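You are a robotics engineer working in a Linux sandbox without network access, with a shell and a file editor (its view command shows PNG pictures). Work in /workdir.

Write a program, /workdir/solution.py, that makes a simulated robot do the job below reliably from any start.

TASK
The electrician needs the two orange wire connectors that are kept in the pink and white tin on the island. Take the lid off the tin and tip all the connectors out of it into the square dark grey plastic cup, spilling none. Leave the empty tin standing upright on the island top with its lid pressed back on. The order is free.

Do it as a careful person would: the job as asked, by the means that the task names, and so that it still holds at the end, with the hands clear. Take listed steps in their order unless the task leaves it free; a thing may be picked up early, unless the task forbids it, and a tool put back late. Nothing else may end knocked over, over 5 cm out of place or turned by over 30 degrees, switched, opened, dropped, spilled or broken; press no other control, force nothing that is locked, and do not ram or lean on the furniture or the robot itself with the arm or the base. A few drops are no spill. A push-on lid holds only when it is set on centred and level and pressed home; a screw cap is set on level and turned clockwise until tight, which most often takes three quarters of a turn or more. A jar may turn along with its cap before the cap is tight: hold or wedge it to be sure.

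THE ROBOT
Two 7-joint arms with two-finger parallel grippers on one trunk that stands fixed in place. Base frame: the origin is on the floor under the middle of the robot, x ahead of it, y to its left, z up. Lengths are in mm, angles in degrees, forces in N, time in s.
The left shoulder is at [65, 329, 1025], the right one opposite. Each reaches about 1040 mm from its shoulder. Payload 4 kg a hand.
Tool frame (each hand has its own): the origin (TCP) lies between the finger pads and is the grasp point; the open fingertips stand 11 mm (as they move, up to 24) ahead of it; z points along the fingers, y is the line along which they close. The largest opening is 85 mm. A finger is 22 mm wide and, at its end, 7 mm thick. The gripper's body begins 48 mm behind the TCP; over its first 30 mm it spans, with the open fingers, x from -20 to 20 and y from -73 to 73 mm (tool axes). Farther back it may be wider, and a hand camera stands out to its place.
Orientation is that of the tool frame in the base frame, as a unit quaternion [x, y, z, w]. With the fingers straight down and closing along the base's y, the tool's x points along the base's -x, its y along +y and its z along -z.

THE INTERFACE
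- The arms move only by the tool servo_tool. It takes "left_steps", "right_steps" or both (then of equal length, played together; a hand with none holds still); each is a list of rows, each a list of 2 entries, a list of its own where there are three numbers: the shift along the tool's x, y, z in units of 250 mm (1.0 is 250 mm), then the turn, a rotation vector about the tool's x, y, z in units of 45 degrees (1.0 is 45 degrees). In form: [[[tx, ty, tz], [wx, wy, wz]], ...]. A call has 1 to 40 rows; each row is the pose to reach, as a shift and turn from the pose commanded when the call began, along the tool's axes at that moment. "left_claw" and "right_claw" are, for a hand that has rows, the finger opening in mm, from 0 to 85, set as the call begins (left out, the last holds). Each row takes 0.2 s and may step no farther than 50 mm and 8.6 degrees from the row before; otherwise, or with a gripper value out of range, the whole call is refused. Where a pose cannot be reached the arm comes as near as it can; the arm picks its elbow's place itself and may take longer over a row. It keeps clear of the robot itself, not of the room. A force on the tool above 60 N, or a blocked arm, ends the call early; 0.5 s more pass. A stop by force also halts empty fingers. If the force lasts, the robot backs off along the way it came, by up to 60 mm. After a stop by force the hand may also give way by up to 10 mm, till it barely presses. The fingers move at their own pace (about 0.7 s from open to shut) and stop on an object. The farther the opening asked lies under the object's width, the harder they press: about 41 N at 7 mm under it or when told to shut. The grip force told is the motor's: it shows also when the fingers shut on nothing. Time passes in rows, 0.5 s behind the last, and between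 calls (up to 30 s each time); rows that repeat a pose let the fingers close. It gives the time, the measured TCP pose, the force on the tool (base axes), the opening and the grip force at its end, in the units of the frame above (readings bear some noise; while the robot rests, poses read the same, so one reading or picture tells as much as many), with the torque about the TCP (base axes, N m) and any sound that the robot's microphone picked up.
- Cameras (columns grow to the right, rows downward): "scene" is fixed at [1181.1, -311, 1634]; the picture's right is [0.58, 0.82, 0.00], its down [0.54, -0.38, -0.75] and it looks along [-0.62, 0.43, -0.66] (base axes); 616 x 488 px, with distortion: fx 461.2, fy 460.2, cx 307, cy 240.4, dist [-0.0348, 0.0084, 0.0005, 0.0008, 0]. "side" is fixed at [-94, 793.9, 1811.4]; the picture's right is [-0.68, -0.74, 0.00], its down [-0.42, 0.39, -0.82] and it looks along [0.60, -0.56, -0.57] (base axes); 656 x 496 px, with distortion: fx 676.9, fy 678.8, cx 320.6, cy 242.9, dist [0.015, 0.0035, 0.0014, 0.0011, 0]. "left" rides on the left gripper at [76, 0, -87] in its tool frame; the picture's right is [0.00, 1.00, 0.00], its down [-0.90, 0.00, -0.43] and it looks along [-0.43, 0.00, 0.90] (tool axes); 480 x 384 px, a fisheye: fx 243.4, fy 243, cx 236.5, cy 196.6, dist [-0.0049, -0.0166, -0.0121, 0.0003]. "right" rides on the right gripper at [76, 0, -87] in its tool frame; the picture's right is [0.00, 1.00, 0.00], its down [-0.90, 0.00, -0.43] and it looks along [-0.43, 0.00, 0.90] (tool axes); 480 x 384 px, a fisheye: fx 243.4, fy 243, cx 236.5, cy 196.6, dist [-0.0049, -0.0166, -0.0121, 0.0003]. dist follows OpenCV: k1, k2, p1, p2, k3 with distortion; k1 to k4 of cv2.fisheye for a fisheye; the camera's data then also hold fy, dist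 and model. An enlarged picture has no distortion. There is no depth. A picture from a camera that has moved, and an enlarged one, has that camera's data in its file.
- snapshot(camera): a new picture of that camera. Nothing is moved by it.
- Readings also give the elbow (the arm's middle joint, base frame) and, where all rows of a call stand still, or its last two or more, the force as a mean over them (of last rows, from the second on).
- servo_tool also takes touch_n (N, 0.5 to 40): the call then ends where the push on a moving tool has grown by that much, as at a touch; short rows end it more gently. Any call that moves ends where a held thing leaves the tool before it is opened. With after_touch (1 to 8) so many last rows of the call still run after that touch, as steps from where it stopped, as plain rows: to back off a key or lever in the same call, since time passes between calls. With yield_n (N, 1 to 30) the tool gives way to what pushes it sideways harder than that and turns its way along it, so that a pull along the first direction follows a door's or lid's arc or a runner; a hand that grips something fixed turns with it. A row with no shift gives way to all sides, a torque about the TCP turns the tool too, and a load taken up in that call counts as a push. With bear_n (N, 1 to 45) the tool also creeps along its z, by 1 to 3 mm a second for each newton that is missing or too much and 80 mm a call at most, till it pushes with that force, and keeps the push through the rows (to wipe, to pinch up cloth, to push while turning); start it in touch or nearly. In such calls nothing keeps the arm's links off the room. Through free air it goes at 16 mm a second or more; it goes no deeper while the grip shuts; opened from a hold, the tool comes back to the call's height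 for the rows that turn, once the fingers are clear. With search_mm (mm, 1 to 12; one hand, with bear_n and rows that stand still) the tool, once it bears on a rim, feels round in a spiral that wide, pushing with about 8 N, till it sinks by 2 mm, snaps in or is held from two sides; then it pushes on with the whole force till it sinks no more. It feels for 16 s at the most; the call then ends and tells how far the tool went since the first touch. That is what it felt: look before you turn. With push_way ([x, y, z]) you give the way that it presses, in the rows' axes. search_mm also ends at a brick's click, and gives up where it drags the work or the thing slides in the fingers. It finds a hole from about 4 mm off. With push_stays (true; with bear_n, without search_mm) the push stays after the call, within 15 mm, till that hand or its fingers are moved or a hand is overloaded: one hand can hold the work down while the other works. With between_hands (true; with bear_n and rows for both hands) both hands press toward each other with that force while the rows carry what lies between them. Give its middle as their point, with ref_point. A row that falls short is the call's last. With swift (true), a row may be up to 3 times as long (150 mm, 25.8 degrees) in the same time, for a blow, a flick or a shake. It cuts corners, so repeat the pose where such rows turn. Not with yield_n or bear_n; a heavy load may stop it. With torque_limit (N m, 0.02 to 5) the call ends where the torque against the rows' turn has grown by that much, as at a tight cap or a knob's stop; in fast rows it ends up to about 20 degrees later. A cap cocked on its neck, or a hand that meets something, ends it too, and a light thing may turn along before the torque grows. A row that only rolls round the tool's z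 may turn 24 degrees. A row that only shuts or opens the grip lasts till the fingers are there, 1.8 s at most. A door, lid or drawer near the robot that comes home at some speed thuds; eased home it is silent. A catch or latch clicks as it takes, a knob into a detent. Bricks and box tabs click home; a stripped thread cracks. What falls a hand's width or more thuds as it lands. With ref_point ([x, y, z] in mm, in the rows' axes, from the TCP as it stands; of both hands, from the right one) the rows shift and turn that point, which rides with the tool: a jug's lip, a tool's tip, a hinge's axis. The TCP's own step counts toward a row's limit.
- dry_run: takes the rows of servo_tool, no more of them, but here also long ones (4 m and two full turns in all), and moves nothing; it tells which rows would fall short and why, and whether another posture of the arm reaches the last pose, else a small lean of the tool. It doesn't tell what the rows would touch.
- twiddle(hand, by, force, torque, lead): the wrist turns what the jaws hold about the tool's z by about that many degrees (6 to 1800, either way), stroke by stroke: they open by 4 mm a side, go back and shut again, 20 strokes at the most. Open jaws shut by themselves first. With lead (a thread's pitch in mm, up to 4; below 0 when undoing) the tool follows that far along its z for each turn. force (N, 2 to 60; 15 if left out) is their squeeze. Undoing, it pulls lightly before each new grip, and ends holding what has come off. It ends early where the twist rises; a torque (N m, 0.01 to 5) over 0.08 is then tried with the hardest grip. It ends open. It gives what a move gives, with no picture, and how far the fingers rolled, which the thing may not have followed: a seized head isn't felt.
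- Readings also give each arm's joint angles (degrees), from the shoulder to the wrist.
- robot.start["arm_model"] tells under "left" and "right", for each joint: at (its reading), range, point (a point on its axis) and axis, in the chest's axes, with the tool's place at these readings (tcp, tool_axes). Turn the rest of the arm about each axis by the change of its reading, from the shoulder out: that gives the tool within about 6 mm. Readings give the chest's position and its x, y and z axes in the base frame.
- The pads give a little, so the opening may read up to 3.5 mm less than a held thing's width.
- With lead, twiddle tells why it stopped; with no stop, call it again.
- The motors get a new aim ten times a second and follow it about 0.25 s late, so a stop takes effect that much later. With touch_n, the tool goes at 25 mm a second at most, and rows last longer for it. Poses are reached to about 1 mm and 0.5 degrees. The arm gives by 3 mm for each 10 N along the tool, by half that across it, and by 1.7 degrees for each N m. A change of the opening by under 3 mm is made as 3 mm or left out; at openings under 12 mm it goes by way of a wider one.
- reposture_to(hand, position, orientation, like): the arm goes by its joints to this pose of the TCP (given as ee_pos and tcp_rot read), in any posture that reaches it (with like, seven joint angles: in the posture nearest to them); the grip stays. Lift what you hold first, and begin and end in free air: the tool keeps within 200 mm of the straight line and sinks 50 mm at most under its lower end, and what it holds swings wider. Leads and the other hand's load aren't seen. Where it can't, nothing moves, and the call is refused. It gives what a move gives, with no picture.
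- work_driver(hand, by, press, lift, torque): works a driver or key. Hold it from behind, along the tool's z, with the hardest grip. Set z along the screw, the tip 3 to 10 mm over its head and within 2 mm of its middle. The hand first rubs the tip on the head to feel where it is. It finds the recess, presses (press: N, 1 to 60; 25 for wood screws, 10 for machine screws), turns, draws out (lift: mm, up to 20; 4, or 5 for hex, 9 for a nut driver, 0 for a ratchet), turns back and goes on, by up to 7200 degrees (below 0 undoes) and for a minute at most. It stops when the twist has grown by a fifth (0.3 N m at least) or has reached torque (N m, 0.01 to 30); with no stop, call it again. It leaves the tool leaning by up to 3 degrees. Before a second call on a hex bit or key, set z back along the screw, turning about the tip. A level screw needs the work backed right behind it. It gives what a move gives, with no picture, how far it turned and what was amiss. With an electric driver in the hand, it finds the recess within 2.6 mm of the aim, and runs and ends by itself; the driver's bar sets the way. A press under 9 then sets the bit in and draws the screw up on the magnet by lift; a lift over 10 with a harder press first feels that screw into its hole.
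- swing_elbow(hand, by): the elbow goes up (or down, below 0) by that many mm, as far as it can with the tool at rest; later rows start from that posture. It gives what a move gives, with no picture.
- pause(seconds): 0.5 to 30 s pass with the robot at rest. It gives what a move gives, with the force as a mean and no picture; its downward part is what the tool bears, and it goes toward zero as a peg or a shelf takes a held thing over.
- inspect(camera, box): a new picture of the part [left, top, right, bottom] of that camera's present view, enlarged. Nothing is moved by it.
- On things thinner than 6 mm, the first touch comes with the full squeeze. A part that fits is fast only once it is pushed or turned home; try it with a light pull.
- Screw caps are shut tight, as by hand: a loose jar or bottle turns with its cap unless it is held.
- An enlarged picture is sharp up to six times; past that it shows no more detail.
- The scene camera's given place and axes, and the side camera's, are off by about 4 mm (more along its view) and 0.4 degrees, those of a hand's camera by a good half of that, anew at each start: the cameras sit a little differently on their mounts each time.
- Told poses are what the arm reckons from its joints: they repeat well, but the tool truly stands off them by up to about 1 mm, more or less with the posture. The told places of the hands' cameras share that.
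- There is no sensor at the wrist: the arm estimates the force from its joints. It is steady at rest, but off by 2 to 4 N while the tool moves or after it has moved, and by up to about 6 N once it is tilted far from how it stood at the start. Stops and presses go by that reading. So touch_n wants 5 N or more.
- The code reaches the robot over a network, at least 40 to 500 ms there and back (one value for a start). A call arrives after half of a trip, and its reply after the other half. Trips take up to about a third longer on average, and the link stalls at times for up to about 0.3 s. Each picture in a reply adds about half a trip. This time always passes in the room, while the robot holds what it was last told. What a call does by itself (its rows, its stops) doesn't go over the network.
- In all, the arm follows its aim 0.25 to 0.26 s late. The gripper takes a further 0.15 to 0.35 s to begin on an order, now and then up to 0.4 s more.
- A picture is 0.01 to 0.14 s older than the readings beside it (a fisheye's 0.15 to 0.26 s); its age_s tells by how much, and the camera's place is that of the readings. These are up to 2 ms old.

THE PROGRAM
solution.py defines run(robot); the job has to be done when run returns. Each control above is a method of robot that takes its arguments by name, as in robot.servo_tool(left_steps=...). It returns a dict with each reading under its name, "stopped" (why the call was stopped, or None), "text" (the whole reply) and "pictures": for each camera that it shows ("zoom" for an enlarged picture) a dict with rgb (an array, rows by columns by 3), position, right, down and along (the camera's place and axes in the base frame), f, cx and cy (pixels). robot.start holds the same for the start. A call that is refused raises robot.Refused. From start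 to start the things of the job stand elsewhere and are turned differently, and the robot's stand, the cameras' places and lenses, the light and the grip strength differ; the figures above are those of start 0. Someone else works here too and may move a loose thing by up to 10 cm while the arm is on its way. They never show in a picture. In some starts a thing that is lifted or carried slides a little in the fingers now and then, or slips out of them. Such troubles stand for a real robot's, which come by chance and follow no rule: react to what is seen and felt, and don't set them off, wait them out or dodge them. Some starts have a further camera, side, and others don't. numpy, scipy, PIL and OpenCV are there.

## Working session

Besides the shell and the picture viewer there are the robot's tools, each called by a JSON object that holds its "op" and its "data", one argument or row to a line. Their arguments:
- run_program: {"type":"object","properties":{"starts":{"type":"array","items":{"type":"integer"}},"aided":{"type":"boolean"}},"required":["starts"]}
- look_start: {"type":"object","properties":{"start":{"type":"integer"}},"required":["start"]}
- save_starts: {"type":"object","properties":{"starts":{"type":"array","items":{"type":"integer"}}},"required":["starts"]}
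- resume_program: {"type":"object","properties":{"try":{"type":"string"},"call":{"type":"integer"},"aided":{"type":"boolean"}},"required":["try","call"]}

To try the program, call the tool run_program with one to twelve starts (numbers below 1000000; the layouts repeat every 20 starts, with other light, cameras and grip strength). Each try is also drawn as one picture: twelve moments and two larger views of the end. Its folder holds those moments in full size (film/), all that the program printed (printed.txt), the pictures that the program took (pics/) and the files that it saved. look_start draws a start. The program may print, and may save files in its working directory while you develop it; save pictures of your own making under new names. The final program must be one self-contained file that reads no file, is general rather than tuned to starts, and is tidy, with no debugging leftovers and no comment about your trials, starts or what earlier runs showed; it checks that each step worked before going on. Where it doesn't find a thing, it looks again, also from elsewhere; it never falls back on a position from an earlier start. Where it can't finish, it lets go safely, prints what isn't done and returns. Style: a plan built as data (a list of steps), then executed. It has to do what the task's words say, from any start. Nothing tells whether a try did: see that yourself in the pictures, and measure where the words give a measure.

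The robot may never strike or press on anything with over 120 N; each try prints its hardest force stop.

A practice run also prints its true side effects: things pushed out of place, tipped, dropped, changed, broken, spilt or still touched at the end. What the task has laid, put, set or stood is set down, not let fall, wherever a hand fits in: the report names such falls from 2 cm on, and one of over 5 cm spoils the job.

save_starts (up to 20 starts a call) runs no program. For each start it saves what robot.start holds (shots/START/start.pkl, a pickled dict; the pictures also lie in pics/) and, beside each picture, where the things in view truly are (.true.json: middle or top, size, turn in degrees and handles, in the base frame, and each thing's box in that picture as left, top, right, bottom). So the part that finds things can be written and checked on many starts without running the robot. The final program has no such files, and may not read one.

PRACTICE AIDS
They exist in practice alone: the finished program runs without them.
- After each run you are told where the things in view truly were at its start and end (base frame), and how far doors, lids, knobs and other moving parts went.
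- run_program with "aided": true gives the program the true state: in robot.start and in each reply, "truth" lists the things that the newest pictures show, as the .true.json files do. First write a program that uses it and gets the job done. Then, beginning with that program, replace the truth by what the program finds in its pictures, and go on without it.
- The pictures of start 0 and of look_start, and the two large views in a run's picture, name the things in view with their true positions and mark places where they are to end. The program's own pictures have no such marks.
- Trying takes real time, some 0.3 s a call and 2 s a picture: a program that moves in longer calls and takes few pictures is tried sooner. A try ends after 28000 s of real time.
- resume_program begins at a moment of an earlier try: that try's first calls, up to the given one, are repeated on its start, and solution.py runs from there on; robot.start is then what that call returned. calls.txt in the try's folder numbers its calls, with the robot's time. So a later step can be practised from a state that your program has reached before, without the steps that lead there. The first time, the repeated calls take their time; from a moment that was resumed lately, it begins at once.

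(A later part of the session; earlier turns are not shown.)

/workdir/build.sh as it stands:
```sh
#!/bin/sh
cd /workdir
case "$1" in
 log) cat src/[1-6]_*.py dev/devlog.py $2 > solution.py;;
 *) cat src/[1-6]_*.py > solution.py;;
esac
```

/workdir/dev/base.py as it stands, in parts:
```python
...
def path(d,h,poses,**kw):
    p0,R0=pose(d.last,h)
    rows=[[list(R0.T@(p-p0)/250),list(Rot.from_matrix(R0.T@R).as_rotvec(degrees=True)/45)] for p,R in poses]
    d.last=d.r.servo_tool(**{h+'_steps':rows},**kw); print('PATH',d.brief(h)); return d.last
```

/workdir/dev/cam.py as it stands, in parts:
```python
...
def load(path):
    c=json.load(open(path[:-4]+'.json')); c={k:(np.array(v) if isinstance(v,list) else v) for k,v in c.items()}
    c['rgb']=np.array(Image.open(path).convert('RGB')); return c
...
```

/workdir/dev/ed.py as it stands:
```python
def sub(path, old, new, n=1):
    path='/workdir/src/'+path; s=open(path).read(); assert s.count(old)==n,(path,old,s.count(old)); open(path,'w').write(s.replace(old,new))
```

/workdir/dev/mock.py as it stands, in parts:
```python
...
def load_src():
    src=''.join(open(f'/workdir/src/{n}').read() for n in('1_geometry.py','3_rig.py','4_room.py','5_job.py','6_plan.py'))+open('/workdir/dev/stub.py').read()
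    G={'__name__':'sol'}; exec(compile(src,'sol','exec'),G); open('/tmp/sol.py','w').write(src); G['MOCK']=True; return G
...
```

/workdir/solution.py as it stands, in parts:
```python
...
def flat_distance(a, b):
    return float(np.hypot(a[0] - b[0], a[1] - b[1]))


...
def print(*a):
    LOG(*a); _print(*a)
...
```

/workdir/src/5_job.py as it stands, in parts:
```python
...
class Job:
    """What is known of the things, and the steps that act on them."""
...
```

{"op": "run_program", "data": {
  "starts": [160,161,162,163,164,165,166,167,168,169],
  "aided": true
}}

```text
start 160: the program crashed; ended at 0 s after 0 calls; force stops 0; side effects: none; picture: runs/017_start160/film.png
truly, at the start (base frame, mm): tea tin middle [581.0, 210.0, 946.0], turned 90.0 degrees; parts cup middle [719.0, 301.0, 932.0], turned 9.0 degrees; island top top [1000.0, 0.0, 890.0], turned 90.0 degrees; lid middle [581.0, 210.0, 997.0], turned 90.0 degrees; fitting list middle [575.0, -95.0, 893.0], its own corners [[662.0, 58.0, 893.0], [448.0, 28.0, 893.0], [487.0, -248.0, 893.0], [701.0, -218.0, 893.0]], 100% lying open; clipboard middle [577.0, -113.0, 896.0], turned -172.0 degrees; first clipboard clip middle [597.0, -254.0, 908.0], turned to -0.0 degrees (shut 0.0, open 30.0)
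truly, at the end (base frame, mm): tea tin middle [581.0, 210.0, 946.0], turned 90.0 degrees; parts cup middle [719.0, 301.0, 932.0], turned 9.0 degrees; island top top [1000.0, 0.0, 890.0], turned 90.0 degrees; lid middle [581.0, 210.0, 997.0], turned 90.0 degrees; fitting list middle [575.0, -95.0, 893.0], its own corners [[662.0, 58.0, 893.0], [448.0, 28.0, 893.0], [487.0, -248.0, 893.0], [701.0, -218.0, 893.0]], 100% lying open; clipboard middle [577.0, -113.0, 896.0], turned -172.0 degrees; first clipboard clip middle [597.0, -254.0, 908.0], turned to -0.0 degrees (shut 0.0, open 30.0)
truly, parts that move: first clipboard clip turns from 0 (shut) to 30 (open) degrees: -0 at the start, -0 to -0 on the way, -0 at the end
Traceback (most recent call last):
  File "solution.py", line 1370, in run
    while (undone := [stage for stage in PLAN if not stage.done(job)]) and attempts[undone[0].goal] < MOST_ATTEMPTS:
                                                     ~~~~~~~~~~^^^^^
  File "solution.py", line 1001, in tin_in_place
    astray = self.fallen or flat_distance(self.tin.p, self.home.p) > 15 or (self.poured and not self.settled)
                                          ^^^^^^^^^^
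AttributeError: 'NoneType' object has no attribute 'p'

start 161: the program crashed; ended at 0 s after 0 calls; force stops 0; side effects: none; picture: runs/017_start161/film.png
truly, at the start (base frame, mm): tea tin middle [630.0, 202.0, 946.0], turned 90.0 degrees; parts cup middle [814.0, 169.0, 932.0], turned 46.0 degrees; island top top [1000.0, -50.0, 890.0], turned 90.0 degrees; lid middle [630.0, 202.0, 997.0], turned 90.0 degrees; fitting list middle [575.0, -145.0, 893.0], its own corners [[662.0, 8.0, 893.0], [448.0, -22.0, 893.0], [487.0, -298.0, 893.0], [701.0, -268.0, 893.0]], 100% lying open; clipboard middle [577.0, -163.0, 896.0], turned -172.0 degrees
truly, at the end (base frame, mm): tea tin middle [630.0, 202.0, 946.0], turned 90.0 degrees; parts cup middle [814.0, 169.0, 932.0], turned 46.0 degrees; island top top [1000.0, -50.0, 890.0], turned 90.0 degrees; lid middle [630.0, 202.0, 997.0], turned 90.0 degrees; fitting list middle [575.0, -145.0, 893.0], its own corners [[662.0, 8.0, 893.0], [448.0, -22.0, 893.0], [487.0, -298.0, 893.0], [701.0, -268.0, 893.0]], 100% lying open; clipboard middle [577.0, -163.0, 896.0], turned -172.0 degrees
Traceback (most recent call last):
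  File "solution.py", line 1370, in run
    while (undone := [stage for stage in PLAN if not stage.done(job)]) and attempts[undone[0].goal] < MOST_ATTEMPTS:
                                                     ~~~~~~~~~~^^^^^
  File "solution.py", line 1001, in tin_in_place
    astray = self.fallen or flat_distance(self.tin.p, self.home.p) > 15 or (self.poured and not self.settled)
                                          ^^^^^^^^^^
AttributeError: 'NoneType' object has no attribute 'p'

start 162: the program crashed; ended at 0 s after 0 calls; force stops 0; side effects: none; picture: runs/017_start162/film.png
truly, at the start (base frame, mm): tea tin middle [572.0, 160.0, 946.0], turned 90.0 degrees; parts cup middle [804.0, 39.0, 932.0], turned 48.0 degrees; island top top [1000.0, -50.0, 890.0], turned 90.0 degrees; lid middle [572.0, 160.0, 997.0], turned 90.0 degrees; fitting list middle [575.0, -145.0, 893.0], its own corners [[662.0, 8.0, 893.0], [448.0, -22.0, 893.0], [487.0, -298.0, 893.0], [701.0, -268.0, 893.0]], 100% lying open; clipboard middle [577.0, -163.0, 896.0], turned -172.0 degrees; first clipboard clip middle [597.0, -304.0, 908.0], turned to -0.0 degrees (shut 0.0, open 30.0)
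truly, at the end (base frame, mm): tea tin middle [572.0, 160.0, 946.0], turned 90.0 degrees; parts cup middle [804.0, 39.0, 932.0], turned 48.0 degrees; island top top [1000.0, -50.0, 890.0], turned 90.0 degrees; lid middle [572.0, 160.0, 997.0], turned 90.0 degrees; fitting list middle [575.0, -145.0, 893.0], its own corners [[662.0, 8.0, 893.0], [448.0, -22.0, 893.0], [487.0, -298.0, 893.0], [701.0, -268.0, 893.0]], 100% lying open; clipboard middle [577.0, -163.0, 896.0], turned -172.0 degrees; first clipboard clip middle [597.0, -304.0, 908.0], turned to -0.0 degrees (shut 0.0, open 30.0)
truly, parts that move: first clipboard clip turns from 0 (shut) to 30 (open) degrees: -0 at the start, -0 to -0 on the way, -0 at the end
Traceback (most recent call last):
  File "solution.py", line 1370, in run
    while (undone := [stage for stage in PLAN if not stage.done(job)]) and attempts[undone[0].goal] < MOST_ATTEMPTS:
                                                     ~~~~~~~~~~^^^^^
  File "solution.py", line 1001, in tin_in_place
    astray = self.fallen or flat_distance(self.tin.p, self.home.p) > 15 or (self.poured and not self.settled)
                                          ^^^^^^^^^^
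AttributeError: 'NoneType' object has no attribute 'p'

start 163: the program crashed; ended at 0 s after 0 calls; force stops 0; side effects: none; picture: runs/017_start163/film.png
truly, at the start (base frame, mm): tea tin middle [630.0, 282.0, 946.0], turned 90.0 degrees; parts cup middle [905.0, 295.0, 932.0], turned 12.0 degrees; island top top [1000.0, -50.0, 890.0], turned 90.0 degrees; fitting list middle [575.0, -145.0, 893.0], its own corners [[662.0, 8.0, 893.0], [448.0, -22.0, 893.0], [487.0, -298.0, 893.0], [701.0, -268.0, 893.0]], 100% lying open; lid middle [630.0, 282.0, 997.0], turned 90.0 degrees; clipboard middle [577.0, -163.0, 896.0], turned -172.0 degrees
truly, at the end (base frame, mm): tea tin middle [630.0, 282.0, 946.0], turned 90.0 degrees; parts cup middle [905.0, 295.0, 932.0], turned 12.0 degrees; island top top [1000.0, -50.0, 890.0], turned 90.0 degrees; fitting list middle [575.0, -145.0, 893.0], its own corners [[662.0, 8.0, 893.0], [448.0, -22.0, 893.0], [487.0, -298.0, 893.0], [701.0, -268.0, 893.0]], 100% lying open; lid middle [630.0, 282.0, 997.0], turned 90.0 degrees; clipboard middle [577.0, -163.0, 896.0], turned -172.0 degrees
Traceback (most recent call last):
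  File "solution.py", line 1370, in run
    while (undone := [stage for stage in PLAN if not stage.done(job)]) and attempts[undone[0].goal] < MOST_ATTEMPTS:
                                                     ~~~~~~~~~~^^^^^
  File "solution.py", line 1001, in tin_in_place
    astray = self.fallen or flat_distance(self.tin.p, self.home.p) > 15 or (self.poured and not self.settled)
                                          ^^^^^^^^^^
AttributeError: 'NoneType' object has no attribute 'p'

start 164: the program crashed; ended at 0 s after 0 calls; force stops 0; side effects: none; picture: runs/017_start164/film.png
truly, at the start (base frame, mm): tea tin middle [554.0, 160.0, 946.0], turned 90.0 degrees; parts cup middle [816.0, 142.0, 932.0], turned 107.0 degrees; island top top [1000.0, -50.0, 890.0], turned 90.0 degrees; lid middle [554.0, 160.0, 997.0], turned 90.0 degrees; fitting list middle [575.0, -145.0, 893.0], its own corners [[662.0, 8.0, 893.0], [448.0, -22.0, 893.0], [487.0, -298.0, 893.0], [701.0, -268.0, 893.0]], 100% lying open; clipboard middle [577.0, -163.0, 896.0], turned -172.0 degrees
truly, at the end (base frame, mm): tea tin middle [554.0, 160.0, 946.0], turned 90.0 degrees; parts cup middle [816.0, 142.0, 932.0], turned 107.0 degrees; island top top [1000.0, -50.0, 890.0], turned 90.0 degrees; lid middle [554.0, 160.0, 997.0], turned 90.0 degrees; fitting list middle [575.0, -145.0, 893.0], its own corners [[662.0, 8.0, 893.0], [448.0, -22.0, 893.0], [487.0, -298.0, 893.0], [701.0, -268.0, 893.0]], 100% lying open; clipboard middle [577.0, -163.0, 896.0], turned -172.0 degrees
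Traceback (most recent call last):
  File "solution.py", line 1370, in run
    while (undone := [stage for stage in PLAN if not stage.done(job)]) and attempts[undone[0].goal] < MOST_ATTEMPTS:
                                                     ~~~~~~~~~~^^^^^
  File "solution.py", line 1001, in tin_in_place
    astray = self.fallen or flat_distance(self.tin.p, self.home.p) > 15 or (self.poured and not self.settled)
                                          ^^^^^^^^^^
AttributeError: 'NoneType' object has no attribute 'p'

start 165: the program crashed; ended at 0 s after 0 calls; force stops 0; side effects: none; picture: runs/017_start165/film.png
truly, at the start (base frame, mm): tea tin middle [630.0, 302.0, 946.0], turned 90.0 degrees; parts cup middle [780.0, 180.0, 932.0], turned -141.0 degrees; island top top [1000.0, 0.0, 890.0], turned 90.0 degrees; lid middle [630.0, 302.0, 997.0], turned 90.0 degrees; fitting list middle [575.0, -95.0, 893.0], its own corners [[662.0, 58.0, 893.0], [448.0, 28.0, 893.0], [487.0, -248.0, 893.0], [701.0, -218.0, 893.0]], 100% lying open; clipboard middle [577.0, -113.0, 896.0], turned -172.0 degrees; first clipboard clip middle [597.0, -254.0, 908.0], turned to -0.0 degrees (shut 0.0, open 30.0)
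truly, at the end (base frame, mm): tea tin middle [630.0, 302.0, 946.0], turned 90.0 degrees; parts cup middle [780.0, 180.0, 932.0], turned -141.0 degrees; island top top [1000.0, 0.0, 890.0], turned 90.0 degrees; lid middle [630.0, 302.0, 997.0], turned 90.0 degrees; fitting list middle [575.0, -95.0, 893.0], its own corners [[662.0, 58.0, 893.0], [448.0, 28.0, 893.0], [487.0, -248.0, 893.0], [701.0, -218.0, 893.0]], 100% lying open; clipboard middle [577.0, -113.0, 896.0], turned -172.0 degrees; first clipboard clip middle [597.0, -254.0, 908.0], turned to -0.0 degrees (shut 0.0, open 30.0)
truly, parts that move: first clipboard clip turns from 0 (shut) to 30 (open) degrees: -0 at the start, -0 to -0 on the way, -0 at the end
Traceback (most recent call last):
  File "solution.py", line 1370, in run
    while (undone := [stage for stage in PLAN if not stage.done(job)]) and attempts[undone[0].goal] < MOST_ATTEMPTS:
                                                     ~~~~~~~~~~^^^^^
  File "solution.py", line 1001, in tin_in_place
    astray = self.fallen or flat_distance(self.tin.p, self.home.p) > 15 or (self.poured and not self.settled)
                                          ^^^^^^^^^^
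AttributeError: 'NoneType' object has no attribute 'p'

start 166: the program crashed; ended at 0 s after 0 calls; force stops 0; side effects: none; picture: runs/017_start166/film.png
truly, at the start (base frame, mm): tea tin middle [630.0, 277.0, 946.0], turned 90.0 degrees; parts cup middle [881.0, 105.0, 932.0], turned 22.0 degrees; island top top [1000.0, -50.0, 890.0], turned 90.0 degrees; fitting list middle [575.0, -145.0, 893.0], its own corners [[662.0, 8.0, 893.0], [448.0, -22.0, 893.0], [487.0, -298.0, 893.0], [701.0, -268.0, 893.0]], 100% lying open; clipboard middle [577.0, -163.0, 896.0], turned -172.0 degrees
truly, at the end (base frame, mm): tea tin middle [630.0, 277.0, 946.0], turned 90.0 degrees; parts cup middle [881.0, 105.0, 932.0], turned 22.0 degrees; island top top [1000.0, -50.0, 890.0], turned 90.0 degrees; fitting list middle [575.0, -145.0, 893.0], its own corners [[662.0, 8.0, 893.0], [448.0, -22.0, 893.0], [487.0, -298.0, 893.0], [701.0, -268.0, 893.0]], 100% lying open; clipboard middle [577.0, -163.0, 896.0], turned -172.0 degrees
Traceback (most recent call last):
  File "solution.py", line 1370, in run
    while (undone := [stage for stage in PLAN if not stage.done(job)]) and attempts[undone[0].goal] < MOST_ATTEMPTS:
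                                                     ~~~~~~~~~~^^^^^
  File "solution.py", line 1001, in tin_in_place
    astray = self.fallen or flat_distance(self.tin.p, self.home.p) > 15 or (self.poured and not self.settled)
                                          ^^^^^^^^^^
AttributeError: 'NoneType' object has no attribute 'p'

start 167: the program crashed; ended at 0 s after 0 calls; force stops 0; side effects: none; picture: runs/017_start167/film.png
truly, at the start (base frame, mm): tea tin middle [573.0, -277.0, 946.0], turned 45.0 degrees; parts cup middle [723.0, -514.0, 932.0], turned -8.0 degrees; island top top [742.0, -743.0, 890.0], turned 45.0 degrees; fitting list middle [375.0, -509.0, 893.0], its own corners [[545.0, -463.0, 893.0], [372.0, -333.0, 893.0], [204.0, -555.0, 893.0], [377.0, -685.0, 893.0]], 100% lying open; clipboard middle [364.0, -523.0, 896.0], turned 143.0 degrees; lid middle [573.0, -277.0, 997.0], turned 45.0 degrees; first clipboard clip middle [278.0, -637.0, 908.0], turned to -0.0 degrees (shut 0.0, open 30.0)
truly, at the end (base frame, mm): tea tin middle [573.0, -277.0, 946.0], turned 45.0 degrees; parts cup middle [723.0, -514.0, 932.0], turned -8.0 degrees; island top top [742.0, -743.0, 890.0], turned 45.0 degrees; fitting list middle [375.0, -509.0, 893.0], its own corners [[545.0, -463.0, 893.0], [372.0, -333.0, 893.0], [204.0, -555.0, 893.0], [377.0, -685.0, 893.0]], 100% lying open; clipboard middle [364.0, -523.0, 896.0], turned 143.0 degrees; lid middle [573.0, -277.0, 997.0], turned 45.0 degrees; first clipboard clip middle [278.0, -637.0, 908.0], turned to -0.0 degrees (shut 0.0, open 30.0)
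truly, parts that move: first clipboard clip turns from 0 (shut) to 30 (open) degrees: -0 at the start, -0 to -0 on the way, -0 at the end
Traceback (most recent call last):
  File "solution.py", line 1370, in run
    while (undone := [stage for stage in PLAN if not stage.done(job)]) and attempts[undone[0].goal] < MOST_ATTEMPTS:
                                                     ~~~~~~~~~~^^^^^
  File "solution.py", line 1001, in tin_in_place
    astray = self.fallen or flat_distance(self.tin.p, self.home.p) > 15 or (self.poured and not self.settled)
                                          ^^^^^^^^^^
AttributeError: 'NoneType' object has no attribute 'p'

start 168: the program crashed; ended at 0 s after 0 calls; force stops 0; side effects: none; picture: runs/017_start168/film.png
truly, at the start (base frame, mm): tea tin middle [579.0, 210.0, 946.0], turned 90.0 degrees; parts cup middle [742.0, 154.0, 932.0], turned -112.0 degrees; island top top [1000.0, 0.0, 890.0], turned 90.0 degrees; lid middle [579.0, 210.0, 997.0], turned 90.0 degrees; fitting list middle [575.0, -95.0, 893.0], its own corners [[662.0, 58.0, 893.0], [448.0, 28.0, 893.0], [487.0, -248.0, 893.0], [701.0, -218.0, 893.0]], 100% lying open; clipboard middle [577.0, -113.0, 896.0], turned -172.0 degrees; first clipboard clip middle [597.0, -254.0, 908.0], turned to -0.0 degrees (shut 0.0, open 30.0)
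truly, at the end (base frame, mm): tea tin middle [579.0, 210.0, 946.0], turned 90.0 degrees; parts cup middle [742.0, 154.0, 932.0], turned -112.0 degrees; island top top [1000.0, 0.0, 890.0], turned 90.0 degrees; lid middle [579.0, 210.0, 997.0], turned 90.0 degrees; fitting list middle [575.0, -95.0, 893.0], its own corners [[662.0, 58.0, 893.0], [448.0, 28.0, 893.0], [487.0, -248.0, 893.0], [701.0, -218.0, 893.0]], 100% lying open; clipboard middle [577.0, -113.0, 896.0], turned -172.0 degrees; first clipboard clip middle [597.0, -254.0, 908.0], turned to -0.0 degrees (shut 0.0, open 30.0)
truly, parts that move: first clipboard clip turns from 0 (shut) to 30 (open) degrees: -0 at the start, -0 to -0 on the way, -0 at the end
Traceback (most recent call last):
  File "solution.py", line 1370, in run
    while (undone := [stage for stage in PLAN if not stage.done(job)]) and attempts[undone[0].goal] < MOST_ATTEMPTS:
                                                     ~~~~~~~~~~^^^^^
  File "solution.py", line 1001, in tin_in_place
    astray = self.fallen or flat_distance(self.tin.p, self.home.p) > 15 or (self.poured and not self.settled)
                                          ^^^^^^^^^^
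AttributeError: 'NoneType' object has no attribute 'p'

start 169: the program crashed; ended at 0 s after 0 calls; force stops 0; side effects: none; picture: runs/017_start169/film.png
truly, at the start (base frame, mm): tea tin middle [593.0, 160.0, 946.0], turned 90.0 degrees; parts cup middle [840.0, 34.0, 932.0], turned -19.0 degrees; island top top [1000.0, -50.0, 890.0], turned 90.0 degrees; lid middle [593.0, 160.0, 997.0], turned 90.0 degrees; fitting list middle [575.0, -145.0, 893.0], its own corners [[662.0, 8.0, 893.0], [448.0, -22.0, 893.0], [487.0, -298.0, 893.0], [701.0, -268.0, 893.0]], 100% lying open; clipboard middle [577.0, -163.0, 896.0], turned -172.0 degrees; first clipboard clip middle [597.0, -304.0, 908.0], turned to -0.0 degrees (shut 0.0, open 30.0)
truly, at the end (base frame, mm): tea tin middle [593.0, 160.0, 946.0], turned 90.0 degrees; parts cup middle [840.0, 34.0, 932.0], turned -19.0 degrees; island top top [1000.0, -50.0, 890.0], turned 90.0 degrees; lid middle [593.0, 160.0, 997.0], turned 90.0 degrees; fitting list middle [575.0, -145.0, 893.0], its own corners [[662.0, 8.0, 893.0], [448.0, -22.0, 893.0], [487.0, -298.0, 893.0], [701.0, -268.0, 893.0]], 100% lying open; clipboard middle [577.0, -163.0, 896.0], turned -172.0 degrees; first clipboard clip middle [597.0, -304.0, 908.0], turned to -0.0 degrees (shut 0.0, open 30.0)
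truly, parts that move: first clipboard clip turns from 0 (shut) to 30 (open) degrees: -0 at the start, -0 to -0 on the way, -0 at the end
Traceback (most recent call last):
  File "solution.py", line 1370, in run
    while (undone := [stage for stage in PLAN if not stage.done(job)]) and attempts[undone[0].goal] < MOST_ATTEMPTS:
                                                     ~~~~~~~~~~^^^^^
  File "solution.py", line 1001, in tin_in_place
    astray = self.fallen or flat_distance(self.tin.p, self.home.p) > 15 or (self.poured and not self.settled)
                                          ^^^^^^^^^^
AttributeError: 'NoneType' object has no attribute 'p'
```

```bash
cd /workdir; python - <<'E'
import sys; sys.path.insert(0,'dev')
from ed import sub
sub('5_job.py','''        astray = self.fallen or flat_distance(self.tin.p, self.home.p) > 15 or (self.poured and not self.settled)
        return self.covered or not astray
''','''        if self.covered:
            return True
        return not self.fallen and flat_distance(self.tin.p, self.home.p) <= 15 and (self.settled or not self.poured)
''')
E
./build.sh log; python - <<'E'
import pickle, solution as s
class R: 
    start=pickle.load(open('shots/0/start.pkl','rb'))
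j=s.Job(R); print([st.done(j) for st in s.PLAN])
E
rm -f log.txt; python -m pyflakes solution.py 2>&1 | head
```

```text
[False, False, True, False, False, False, False]
python3.13: No module named pyflakes
```

{"op": "run_program", "data": {
  "starts": [163,166],
  "aided": true
}}

```text
start 163: the program ran to its end; ended at 253 s after 143 calls; force stops 0; side effects: none; picture: runs/018_start163/film.png
truly, at the start (base frame, mm): tea tin middle [630.0, 282.0, 946.0], turned 90.0 degrees; parts cup middle [905.0, 295.0, 932.0], turned 12.0 degrees; island top top [1000.0, -50.0, 890.0], turned 90.0 degrees; fitting list middle [575.0, -145.0, 893.0], its own corners [[662.0, 8.0, 893.0], [448.0, -22.0, 893.0], [487.0, -298.0, 893.0], [701.0, -268.0, 893.0]], 100% lying open; lid middle [630.0, 282.0, 997.0], turned 90.0 degrees; clipboard middle [577.0, -163.0, 896.0], turned -172.0 degrees
truly, at the end (base frame, mm): tea tin middle [631.0, 282.0, 946.0], turned 90.0 degrees; parts cup middle [905.0, 295.0, 932.0], turned 12.0 degrees; wire connector middle [886.0, 317.0, 900.0], turned -31.0 degrees; island top top [1000.0, -50.0, 890.0], turned 90.0 degrees; lid middle [631.0, 282.0, 997.0], turned 90.0 degrees; glue bottle middle [688.0, 377.0, 982.0], turned 55.0 degrees; first clipboard clip middle [597.0, -304.0, 908.0], turned to -0.0 degrees (shut 0.0, open 30.0); tape measure middle [793.0, 389.0, 929.0], turned 80.0 degrees; clipboard middle [577.0, -163.0, 896.0], turned -172.0 degrees; fitting list middle [575.0, -145.0, 893.0], its own corners [[662.0, 8.0, 893.0], [448.0, -22.0, 893.0], [487.0, -298.0, 893.0], [701.0, -268.0, 893.0]], 100% lying open; red tape measure hook middle [797.0, 410.0, 901.0], slid to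 -0.0 (shut 0.0, open 75.0); island pan unit upper drawer middle [648.0, 222.0, 775.0], slid to 0.0 (shut 0.0, open 454.0)
truly, parts that move: first clipboard clip turns from 0 (shut) to 30 (open) degrees: -0 at the start, -0 to -0 on the way, -0 at the end; red tape measure hook slides from 0 (shut) to 75 (open) mm: -0 at the start, -0 to -0 on the way, -0 at the end; island pan unit upper drawer slides from 0 (shut) to 454 (open) mm: 0 at the start, 0 to 0 on the way, 0 at the end; island pan unit centre drawer slides from 0 (shut) to 454 (open) mm: 0 at the start, 0 to 0 on the way, 0 at the end; island linen unit upper drawer slides from 0 (shut) to 454 (open) mm: 0 at the start, 0 to 0 on the way, 0 at the end
Done: the connectors are in the cup and the empty tin stands shut.

start 166: the program ran to its end; ended at 292 s after 145 calls; force stops 0; side effects: none; picture: runs/018_start166/film.png
truly, at the start (base frame, mm): tea tin middle [630.0, 277.0, 946.0], turned 90.0 degrees; parts cup middle [881.0, 105.0, 932.0], turned 22.0 degrees; island top top [1000.0, -50.0, 890.0], turned 90.0 degrees; fitting list middle [575.0, -145.0, 893.0], its own corners [[662.0, 8.0, 893.0], [448.0, -22.0, 893.0], [487.0, -298.0, 893.0], [701.0, -268.0, 893.0]], 100% lying open; clipboard middle [577.0, -163.0, 896.0], turned -172.0 degrees
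truly, at the end (base frame, mm): tea tin middle [628.0, 278.0, 946.0], turned 91.0 degrees; parts cup middle [881.0, 105.0, 932.0], turned 22.0 degrees; island top top [1000.0, -50.0, 890.0], turned 90.0 degrees; lid middle [628.0, 278.0, 997.0], turned 91.0 degrees; glue bottle middle [688.0, 378.0, 982.0], turned 55.0 degrees; first clipboard clip middle [597.0, -304.0, 908.0], turned to -0.0 degrees (shut 0.0, open 30.0); tape measure middle [793.0, 389.0, 929.0], turned 80.0 degrees; clipboard middle [577.0, -163.0, 896.0], turned -172.0 degrees; fitting list middle [575.0, -145.0, 893.0], its own corners [[662.0, 8.0, 893.0], [448.0, -22.0, 893.0], [487.0, -298.0, 893.0], [701.0, -268.0, 893.0]], 100% lying open; red tape measure hook middle [797.0, 410.0, 901.0], slid to -0.0 (shut 0.0, open 75.0); island pan unit upper drawer middle [648.0, 223.0, 775.0], slid to 0.0 (shut 0.0, open 454.0)
truly, parts that move: first clipboard clip turns from 0 (shut) to 30 (open) degrees: -0 at the start, -0 to -0 on the way, -0 at the end; red tape measure hook slides from 0 (shut) to 75 (open) mm: -0 at the start, -0 to -0 on the way, -0 at the end; island pan unit upper drawer slides from 0 (shut) to 454 (open) mm: 0 at the start, 0 to 0 on the way, 0 at the end; island pan unit centre drawer slides from 0 (shut) to 454 (open) mm: 0 at the start, 0 to 0 on the way, 0 at the end; island linen unit upper drawer slides from 0 (shut) to 454 (open) mm: 0 at the start, 0 to 0 on the way, 0 at the end; yellow tape measure hook slides from 0 (shut) to 75 (open) mm: -0 at the start, -0 to -0 on the way, -0 at the end
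Could not take the lid off: stopped in row 18 (left hand): the held thing left the tool; the commanded pose is now the measured one
Done: the connectors are in the cup and the empty tin stands shut.
```

```bash
cd /workdir; python dev/summ.py 018; grep -h "NEAR\| cost " runs/018*/log.txt; cat dev/lg.sh; grep -n "Could not" -B8 -A30 runs/018_start166/log.txt | cut -c1-230
```

```text
018_start163 | q sh100 cu57 op95 li98 | pad -0.69 | cost ste-0.4 lay6.2 pou7.3 tak13.2 | rep0 | none0 | or 0.0,0.0314 | slides 
      pull_:pop empty:thud set_lid@1001.9 press:snap
018_start166 | q sh98 op93 li100 cu72 | pad -1.45 | cost ste-0.7 lay4.8 pou6.1 tak5.1 | rep0 | none0 | or 0.0,0.0391 | slides op[11,1,0] op[-3,-1,-5]
      pull_:pop lay_l:thud lay_lid@962.4!): the held thing left the tool; the comma **the held thing left the tool; the commanded pose i set_lid@1008.7 press:snap
   steady_tin cost -0.4 of 4 cpu=12
   NEAR glue bottle 20 in pull_lid
   lay_lid_down cost 6.2 of 99 cpu=15
   pour cost 7.3 face 90 dip 25.0 az 23 side -1 h 1110.0
   NEAR glue bottle 18 in empty_tin
   NEAR parts cup 22 in empty_tin
   NEAR parts cup 22 in empty_tin
   NEAR glue bottle 19 in stand_tin
   NEAR glue bottle 18 in set_down
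   take_lid cost 13.2 of 8 cpu=20
   NEAR glue bottle 21 in set_lid_on
   NEAR glue bottle 20 in set_lid_on
   press_lid cost 0.0 of 4 cpu=21
   steady_tin cost -0.7 of 4 cpu=12
   lay_lid_down cost 4.8 of 93 cpu=14
   pour cost 6.1 face 1 dip 33.0 az 10 side -1 h 1020.0
   NEAR parts cup 22 in empty_tin
   NEAR parts cup 22 in empty_tin
   take_lid cost 5.1 of 8 cpu=20
   press_lid cost 0.1 of 4 cpu=21
#!/bin/sh
# lg.sh RUN FROM_PATTERN NLINES
grep -A"${3:-40}" -m1 "$2" /workdir/runs/$1/log.txt | sed 's/ cup\[[^ ]*//; s/left_//g; s/right_//g; s/stopped in row/row/; s/; the commanded.*measured one//' | cut -c1-${4:-230}
48-  #51 93.2 ser l {'touch_n': 8} p=[626.1,278.7,998.8] F=[0.1,-0.4,-2.4] M=[0.08,0.09,-0.04] w=85.1 q=[8,38,6,61,-4,81,-93]   | tin[627,278,946]y91t0 cup[881,105,932]y22t0 lid[627,278,997]y91t0
49-  #52 95.4 ser l {'left_claw': 72.0} p=[626.6,278.6,999.6] F=[2.0,0.0,-1.2] M=[-0.05,0.01,-0.07] w=81.7 q=[8,38,6,61,-4,81,-94]   | tin[627,278,946]y91t0 cup[881,105,932]y22t0 lid[627,278,997]y91t0
50-  #53 97.9 ser l  p=[626.1,278.8,1024.0] F=[1.5,-0.4,-1.7] M=[0.03,0.37,-0.23] w=81.7 q=[8,37,6,58,-4,85,-94]  pop | tin[627,278,946]y91t0 cup[881,105,932]y22t0 lid[626,278,1022]y91t0
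51-  #54 99.3 ser l  p=[626.5,278.4,1044.6] F=[-0.7,0.4,-1.1] M=[-0.14,-0.13,-0.34] w=81.7 q=[8,37,6,54,-4,89,-94]   | tin[627,278,946]y91t0 cup[881,105,932]y22t0 lid[627,278,1042]y91t0
52-   rec7 in_hand lid: change=[0.8,0.7,-0.4] [0.0,0.1,-0.1] tool_in_thing=[-0.8,-1.3,12.0]
53-STEP lay_lid_down cpu=13
54-   lay_lid_down cost 4.8 of 93 cpu=14
55-  #56 106.0 ser l  p=[555.1,441.1,962.4] F=[-0.5,-1.2,0.0] M=[0.2,0.03,-0.13] w=72.6 q=[-9,30,7,81,-4,68,-75] stopped in row 18 (left hand): the held thing left the tool; the commanded pose is now the measured one thud | tin[62
56:Could not take the lid off: stopped in row 18 (left hand): the held thing left the tool; the commanded pose is now the measured one
57-STEP put_back cpu=14
58-STEP lower_in_place cpu=14
59-STEP clear_worker cpu=14
60-  #57 108.2 ser l {'left_claw': 85.0} p=[554.9,441.2,962.2] F=[-0.4,-1.2,-0.1] M=[0.21,0.01,-0.1] w=85.1 q=[-9,30,7,81,-4,68,-76]   | tin[627,278,946]y91t0 cup[881,105,932]y22t0 tor[639,279,906]y91t0 tor[615,278,907]y91t0 lid[5
61-  #58 111.5 ser l  p=[554.8,441.1,1048.2] F=[1.5,-0.8,-1.1] M=[0.12,0.22,-0.16] w=85.1 q=[-8,27,7,70,-3,82,-76]   | tin[627,278,946]y91t0 cup[881,105,932]y22t0 tor[639,279,906]y91t0 tor[615,278,906]y91t0 lid[550,440,899]y89t0
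62-  #59 113.8 ser l  p=[523.9,436.0,1203.3] F=[-0.6,-2.0,-1.9] M=[0.3,-0.04,0.13] w=85.1 q=[-8,10,8,70,-3,83,-76]   | tin[627,278,946]y91t0 cup[881,105,932]y22t0 tor[639,278,906]y91t0 tor[615,278,906]y91t0 lid[550,440,899]y89t0
63-STEP clear_helper cpu=14
64-  #60 116.0 ser r {'right_claw': 85.0} p=[628.9,272.8,945.8] F=[-2.4,-1.1,1.5] M=[-0.29,0.28,0.11] w=85.1 q=[30,65,5,59,-96,61,120]   | tin[627,278,946]y91t0 cup[881,105,932]y22t0 tor[639,278,906]y91t0 tor[615,278,906]y91t0 lid
65-  #61 117.9 ser r  p=[628.2,195.5,966.7] F=[-2.2,-0.9,1.7] M=[-0.23,0.27,0.09] w=85.1 q=[24,59,5,69,-94,66,125]   | tin[627,278,946]y91t0 cup[881,105,932]y22t0 tor[639,278,906]y91t0 tor[615,278,906]y91t0 lid[550,440,899]y89t0
66-  #62 120.0 ser r  p=[628.6,124.8,1117.3] F=[-1.1,-1.0,0.9] M=[-0.22,0.32,0.26] w=85.1 q=[19,45,8,68,-86,74,110]   | tin[627,278,946]y91t0 cup[881,105,932]y22t0 tor[639,278,906]y91t0 tor[615,278,906]y91t0 lid[550,440,899]y89t0
67-  #63 124.8 ser r  p=[438.3,-268.2,1229.2] F=[-0.9,-0.1,-0.4] M=[0.02,0.15,0.34] w=85.1 q=[-2,-16,22,114,-54,62,83]   | tin[627,278,946]y91t0 cup[881,105,932]y22t0 tor[639,278,906]y91t0 tor[615,278,906]y91t0 lid[550,440,899]y89
68-  #64 126.0 swi r {'by': 250} p=[438.5,-268.1,1229.1] F=[-0.8,0.0,-0.6] M=[0.03,0.15,0.34] w=85.1 q=[-2,-16,22,114,-54,62,83]   | tin[627,278,946]y91t0 cup[881,105,932]y22t0 tor[639,278,906]y91t0 tor[615,278,906]y91t0 lid[550,4
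69-STEP take_stock cpu=14
70-  #65 132.1 ser l  p=[584.4,282.1,1103.2] F=[-0.3,-0.8,-0.4] M=[0.17,0.16,-0.08] w=85.1 q=[-3,15,-10,82,3,63,-2]   | tin[627,278,946]y91t0 cup[881,105,932]y22t0 tor[639,278,906]y91t0 tor[615,278,906]y91t0 lid[550,440,899]y89t0
71-   rec8 locate open tin: [628.2,278.5,889.8] y0.8 q=1.00 moved=[2.2,0.0] err=[1.2,0.5] -0.2
72-  #67 135.8 ser l  p=[512.5,432.5,1101.8] F=[1.6,-1.2,0.8] M=[0.14,0.41,-0.04] w=85.1 q=[-15,7,-2,93,0,61,1]   | tin[627,278,946]y91t0 cup[881,105,932]y22t0 tor[639,278,906]y91t0 tor[615,278,906]y91t0 lid[550,440,899]y89t0
73-   rec9 locate lid: [550.9,440.3,891.5] y178.8 q=1.00 moved=[-2.6,-0.4] err=[0.9,0.3] -0.2
74-STEP take_tin cpu=16
75-  #70 143.0 ser l  p=[893.5,105.2,1094.7] F=[-2.3,-0.8,-1.5] M=[0.12,-0.1,0.18] w=85.1 q=[12,50,-9,40,9,42,-4]   | tin[627,278,946]y91t0 cup[881,105,932]y22t0
76-   rec10 locate cup: [882.6,105.0,891.0] y21.7 q=0.80 moved=[2.8,-3.2] err=[1.6,-0.0] -0.3
77-  #72 147.7 ser l  p=[587.5,283.4,1103.5] F=[-0.2,-1.2,-1.0] M=[0.33,0.14,-0.16] w=85.1 q=[-1,16,-8,81,3,63,-1]   | tin[627,278,946]y91t0 cup[881,105,932]y22t0 lid[550,440,899]y89t0
78-   rec11 locate open tin: [628.6,278.4,889.8] y90.8 q=1.00 moved=[0.4,-0.1] err=[1.6,0.4] -0.2
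79-   pour cost 6.1 face 1 dip 33.0 az 10 side -1 h 1020.0
80-  #74 152.9 ser l  p=[616.0,277.5,1075.6] F=[-0.6,-0.7,0.2] M=[0.12,0.3,-0.05] w=85.1 q=[57,10,54,122,1,-4,-10]   | tin[627,278,946]y91t0 cup[881,105,932]y22t0 tor[639,278,906]y91t0 tor[615,278,906]y91t0 lid[550,440,899]y89t0
81-  #75 154.1 swi l {'by': 250} p=[616.2,277.4,1075.6] F=[-0.6,-0.7,0.2] M=[0.11,0.32,-0.04] w=85.1 q=[57,10,54,122,1,-4,-10]   | tin[627,278,946]y91t0 cup[881,105,932]y22t0 tor[639,278,906]y91t0 tor[615,278,906]y91t0 lid[550,440
82-   rec12 locate open tin: [628.6,278.3,890.8] y1.1 q=0.93 moved=[-0.1,-0.1] err=[1.6,0.3] 0.1
83-  #77 156.3 ser l  p=[615.7,278.6,1034.2] F=[-1.5,-0.1,0.0] M=[0.12,0.22,-0.1] w=85.1 q=[44,14,41,127,5,-14,-15]   | tin[627,278,946]y91t0 cup[881,105,932]y22t0 tor[639,278,906]y91t0 tor[615,278,906]y91t0 lid[550,440,899]y89t0
84-   rec13 locate open tin: [629.0,277.9,890.3] y-89.2 q=0.93 moved=[0.4,-0.5] err=[2.0,-0.1] -0.2
85-  #79 158.2 ser l  p=[617.6,277.2,1034.4] F=[-1.8,0.7,-2.2] M=[0.01,-0.15,-0.05] w=85.1 q=[46,15,42,126,4,-14,-15]   | tin[627,278,946]y91t0 cup[881,105,932]y22t0 tor[639,278,906]y91t0 tor[615,278,906]y91t0 lid[550,440,899]y89t
86-  #80 162.8 ser l {'touch_n': 8} p=[616.5,278.4,945.5] F=[-2.2,0.0,-0.5] M=[0.11,0.06,-0.04] w=85.1 q=[36,28,34,133,6,-34,-21]   | tin[627,278,946]y91t0 cup[881,105,932]y22t0 tor[639,278,906]y91t0 tor[615,278,906]y91t0 lid[550,
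```

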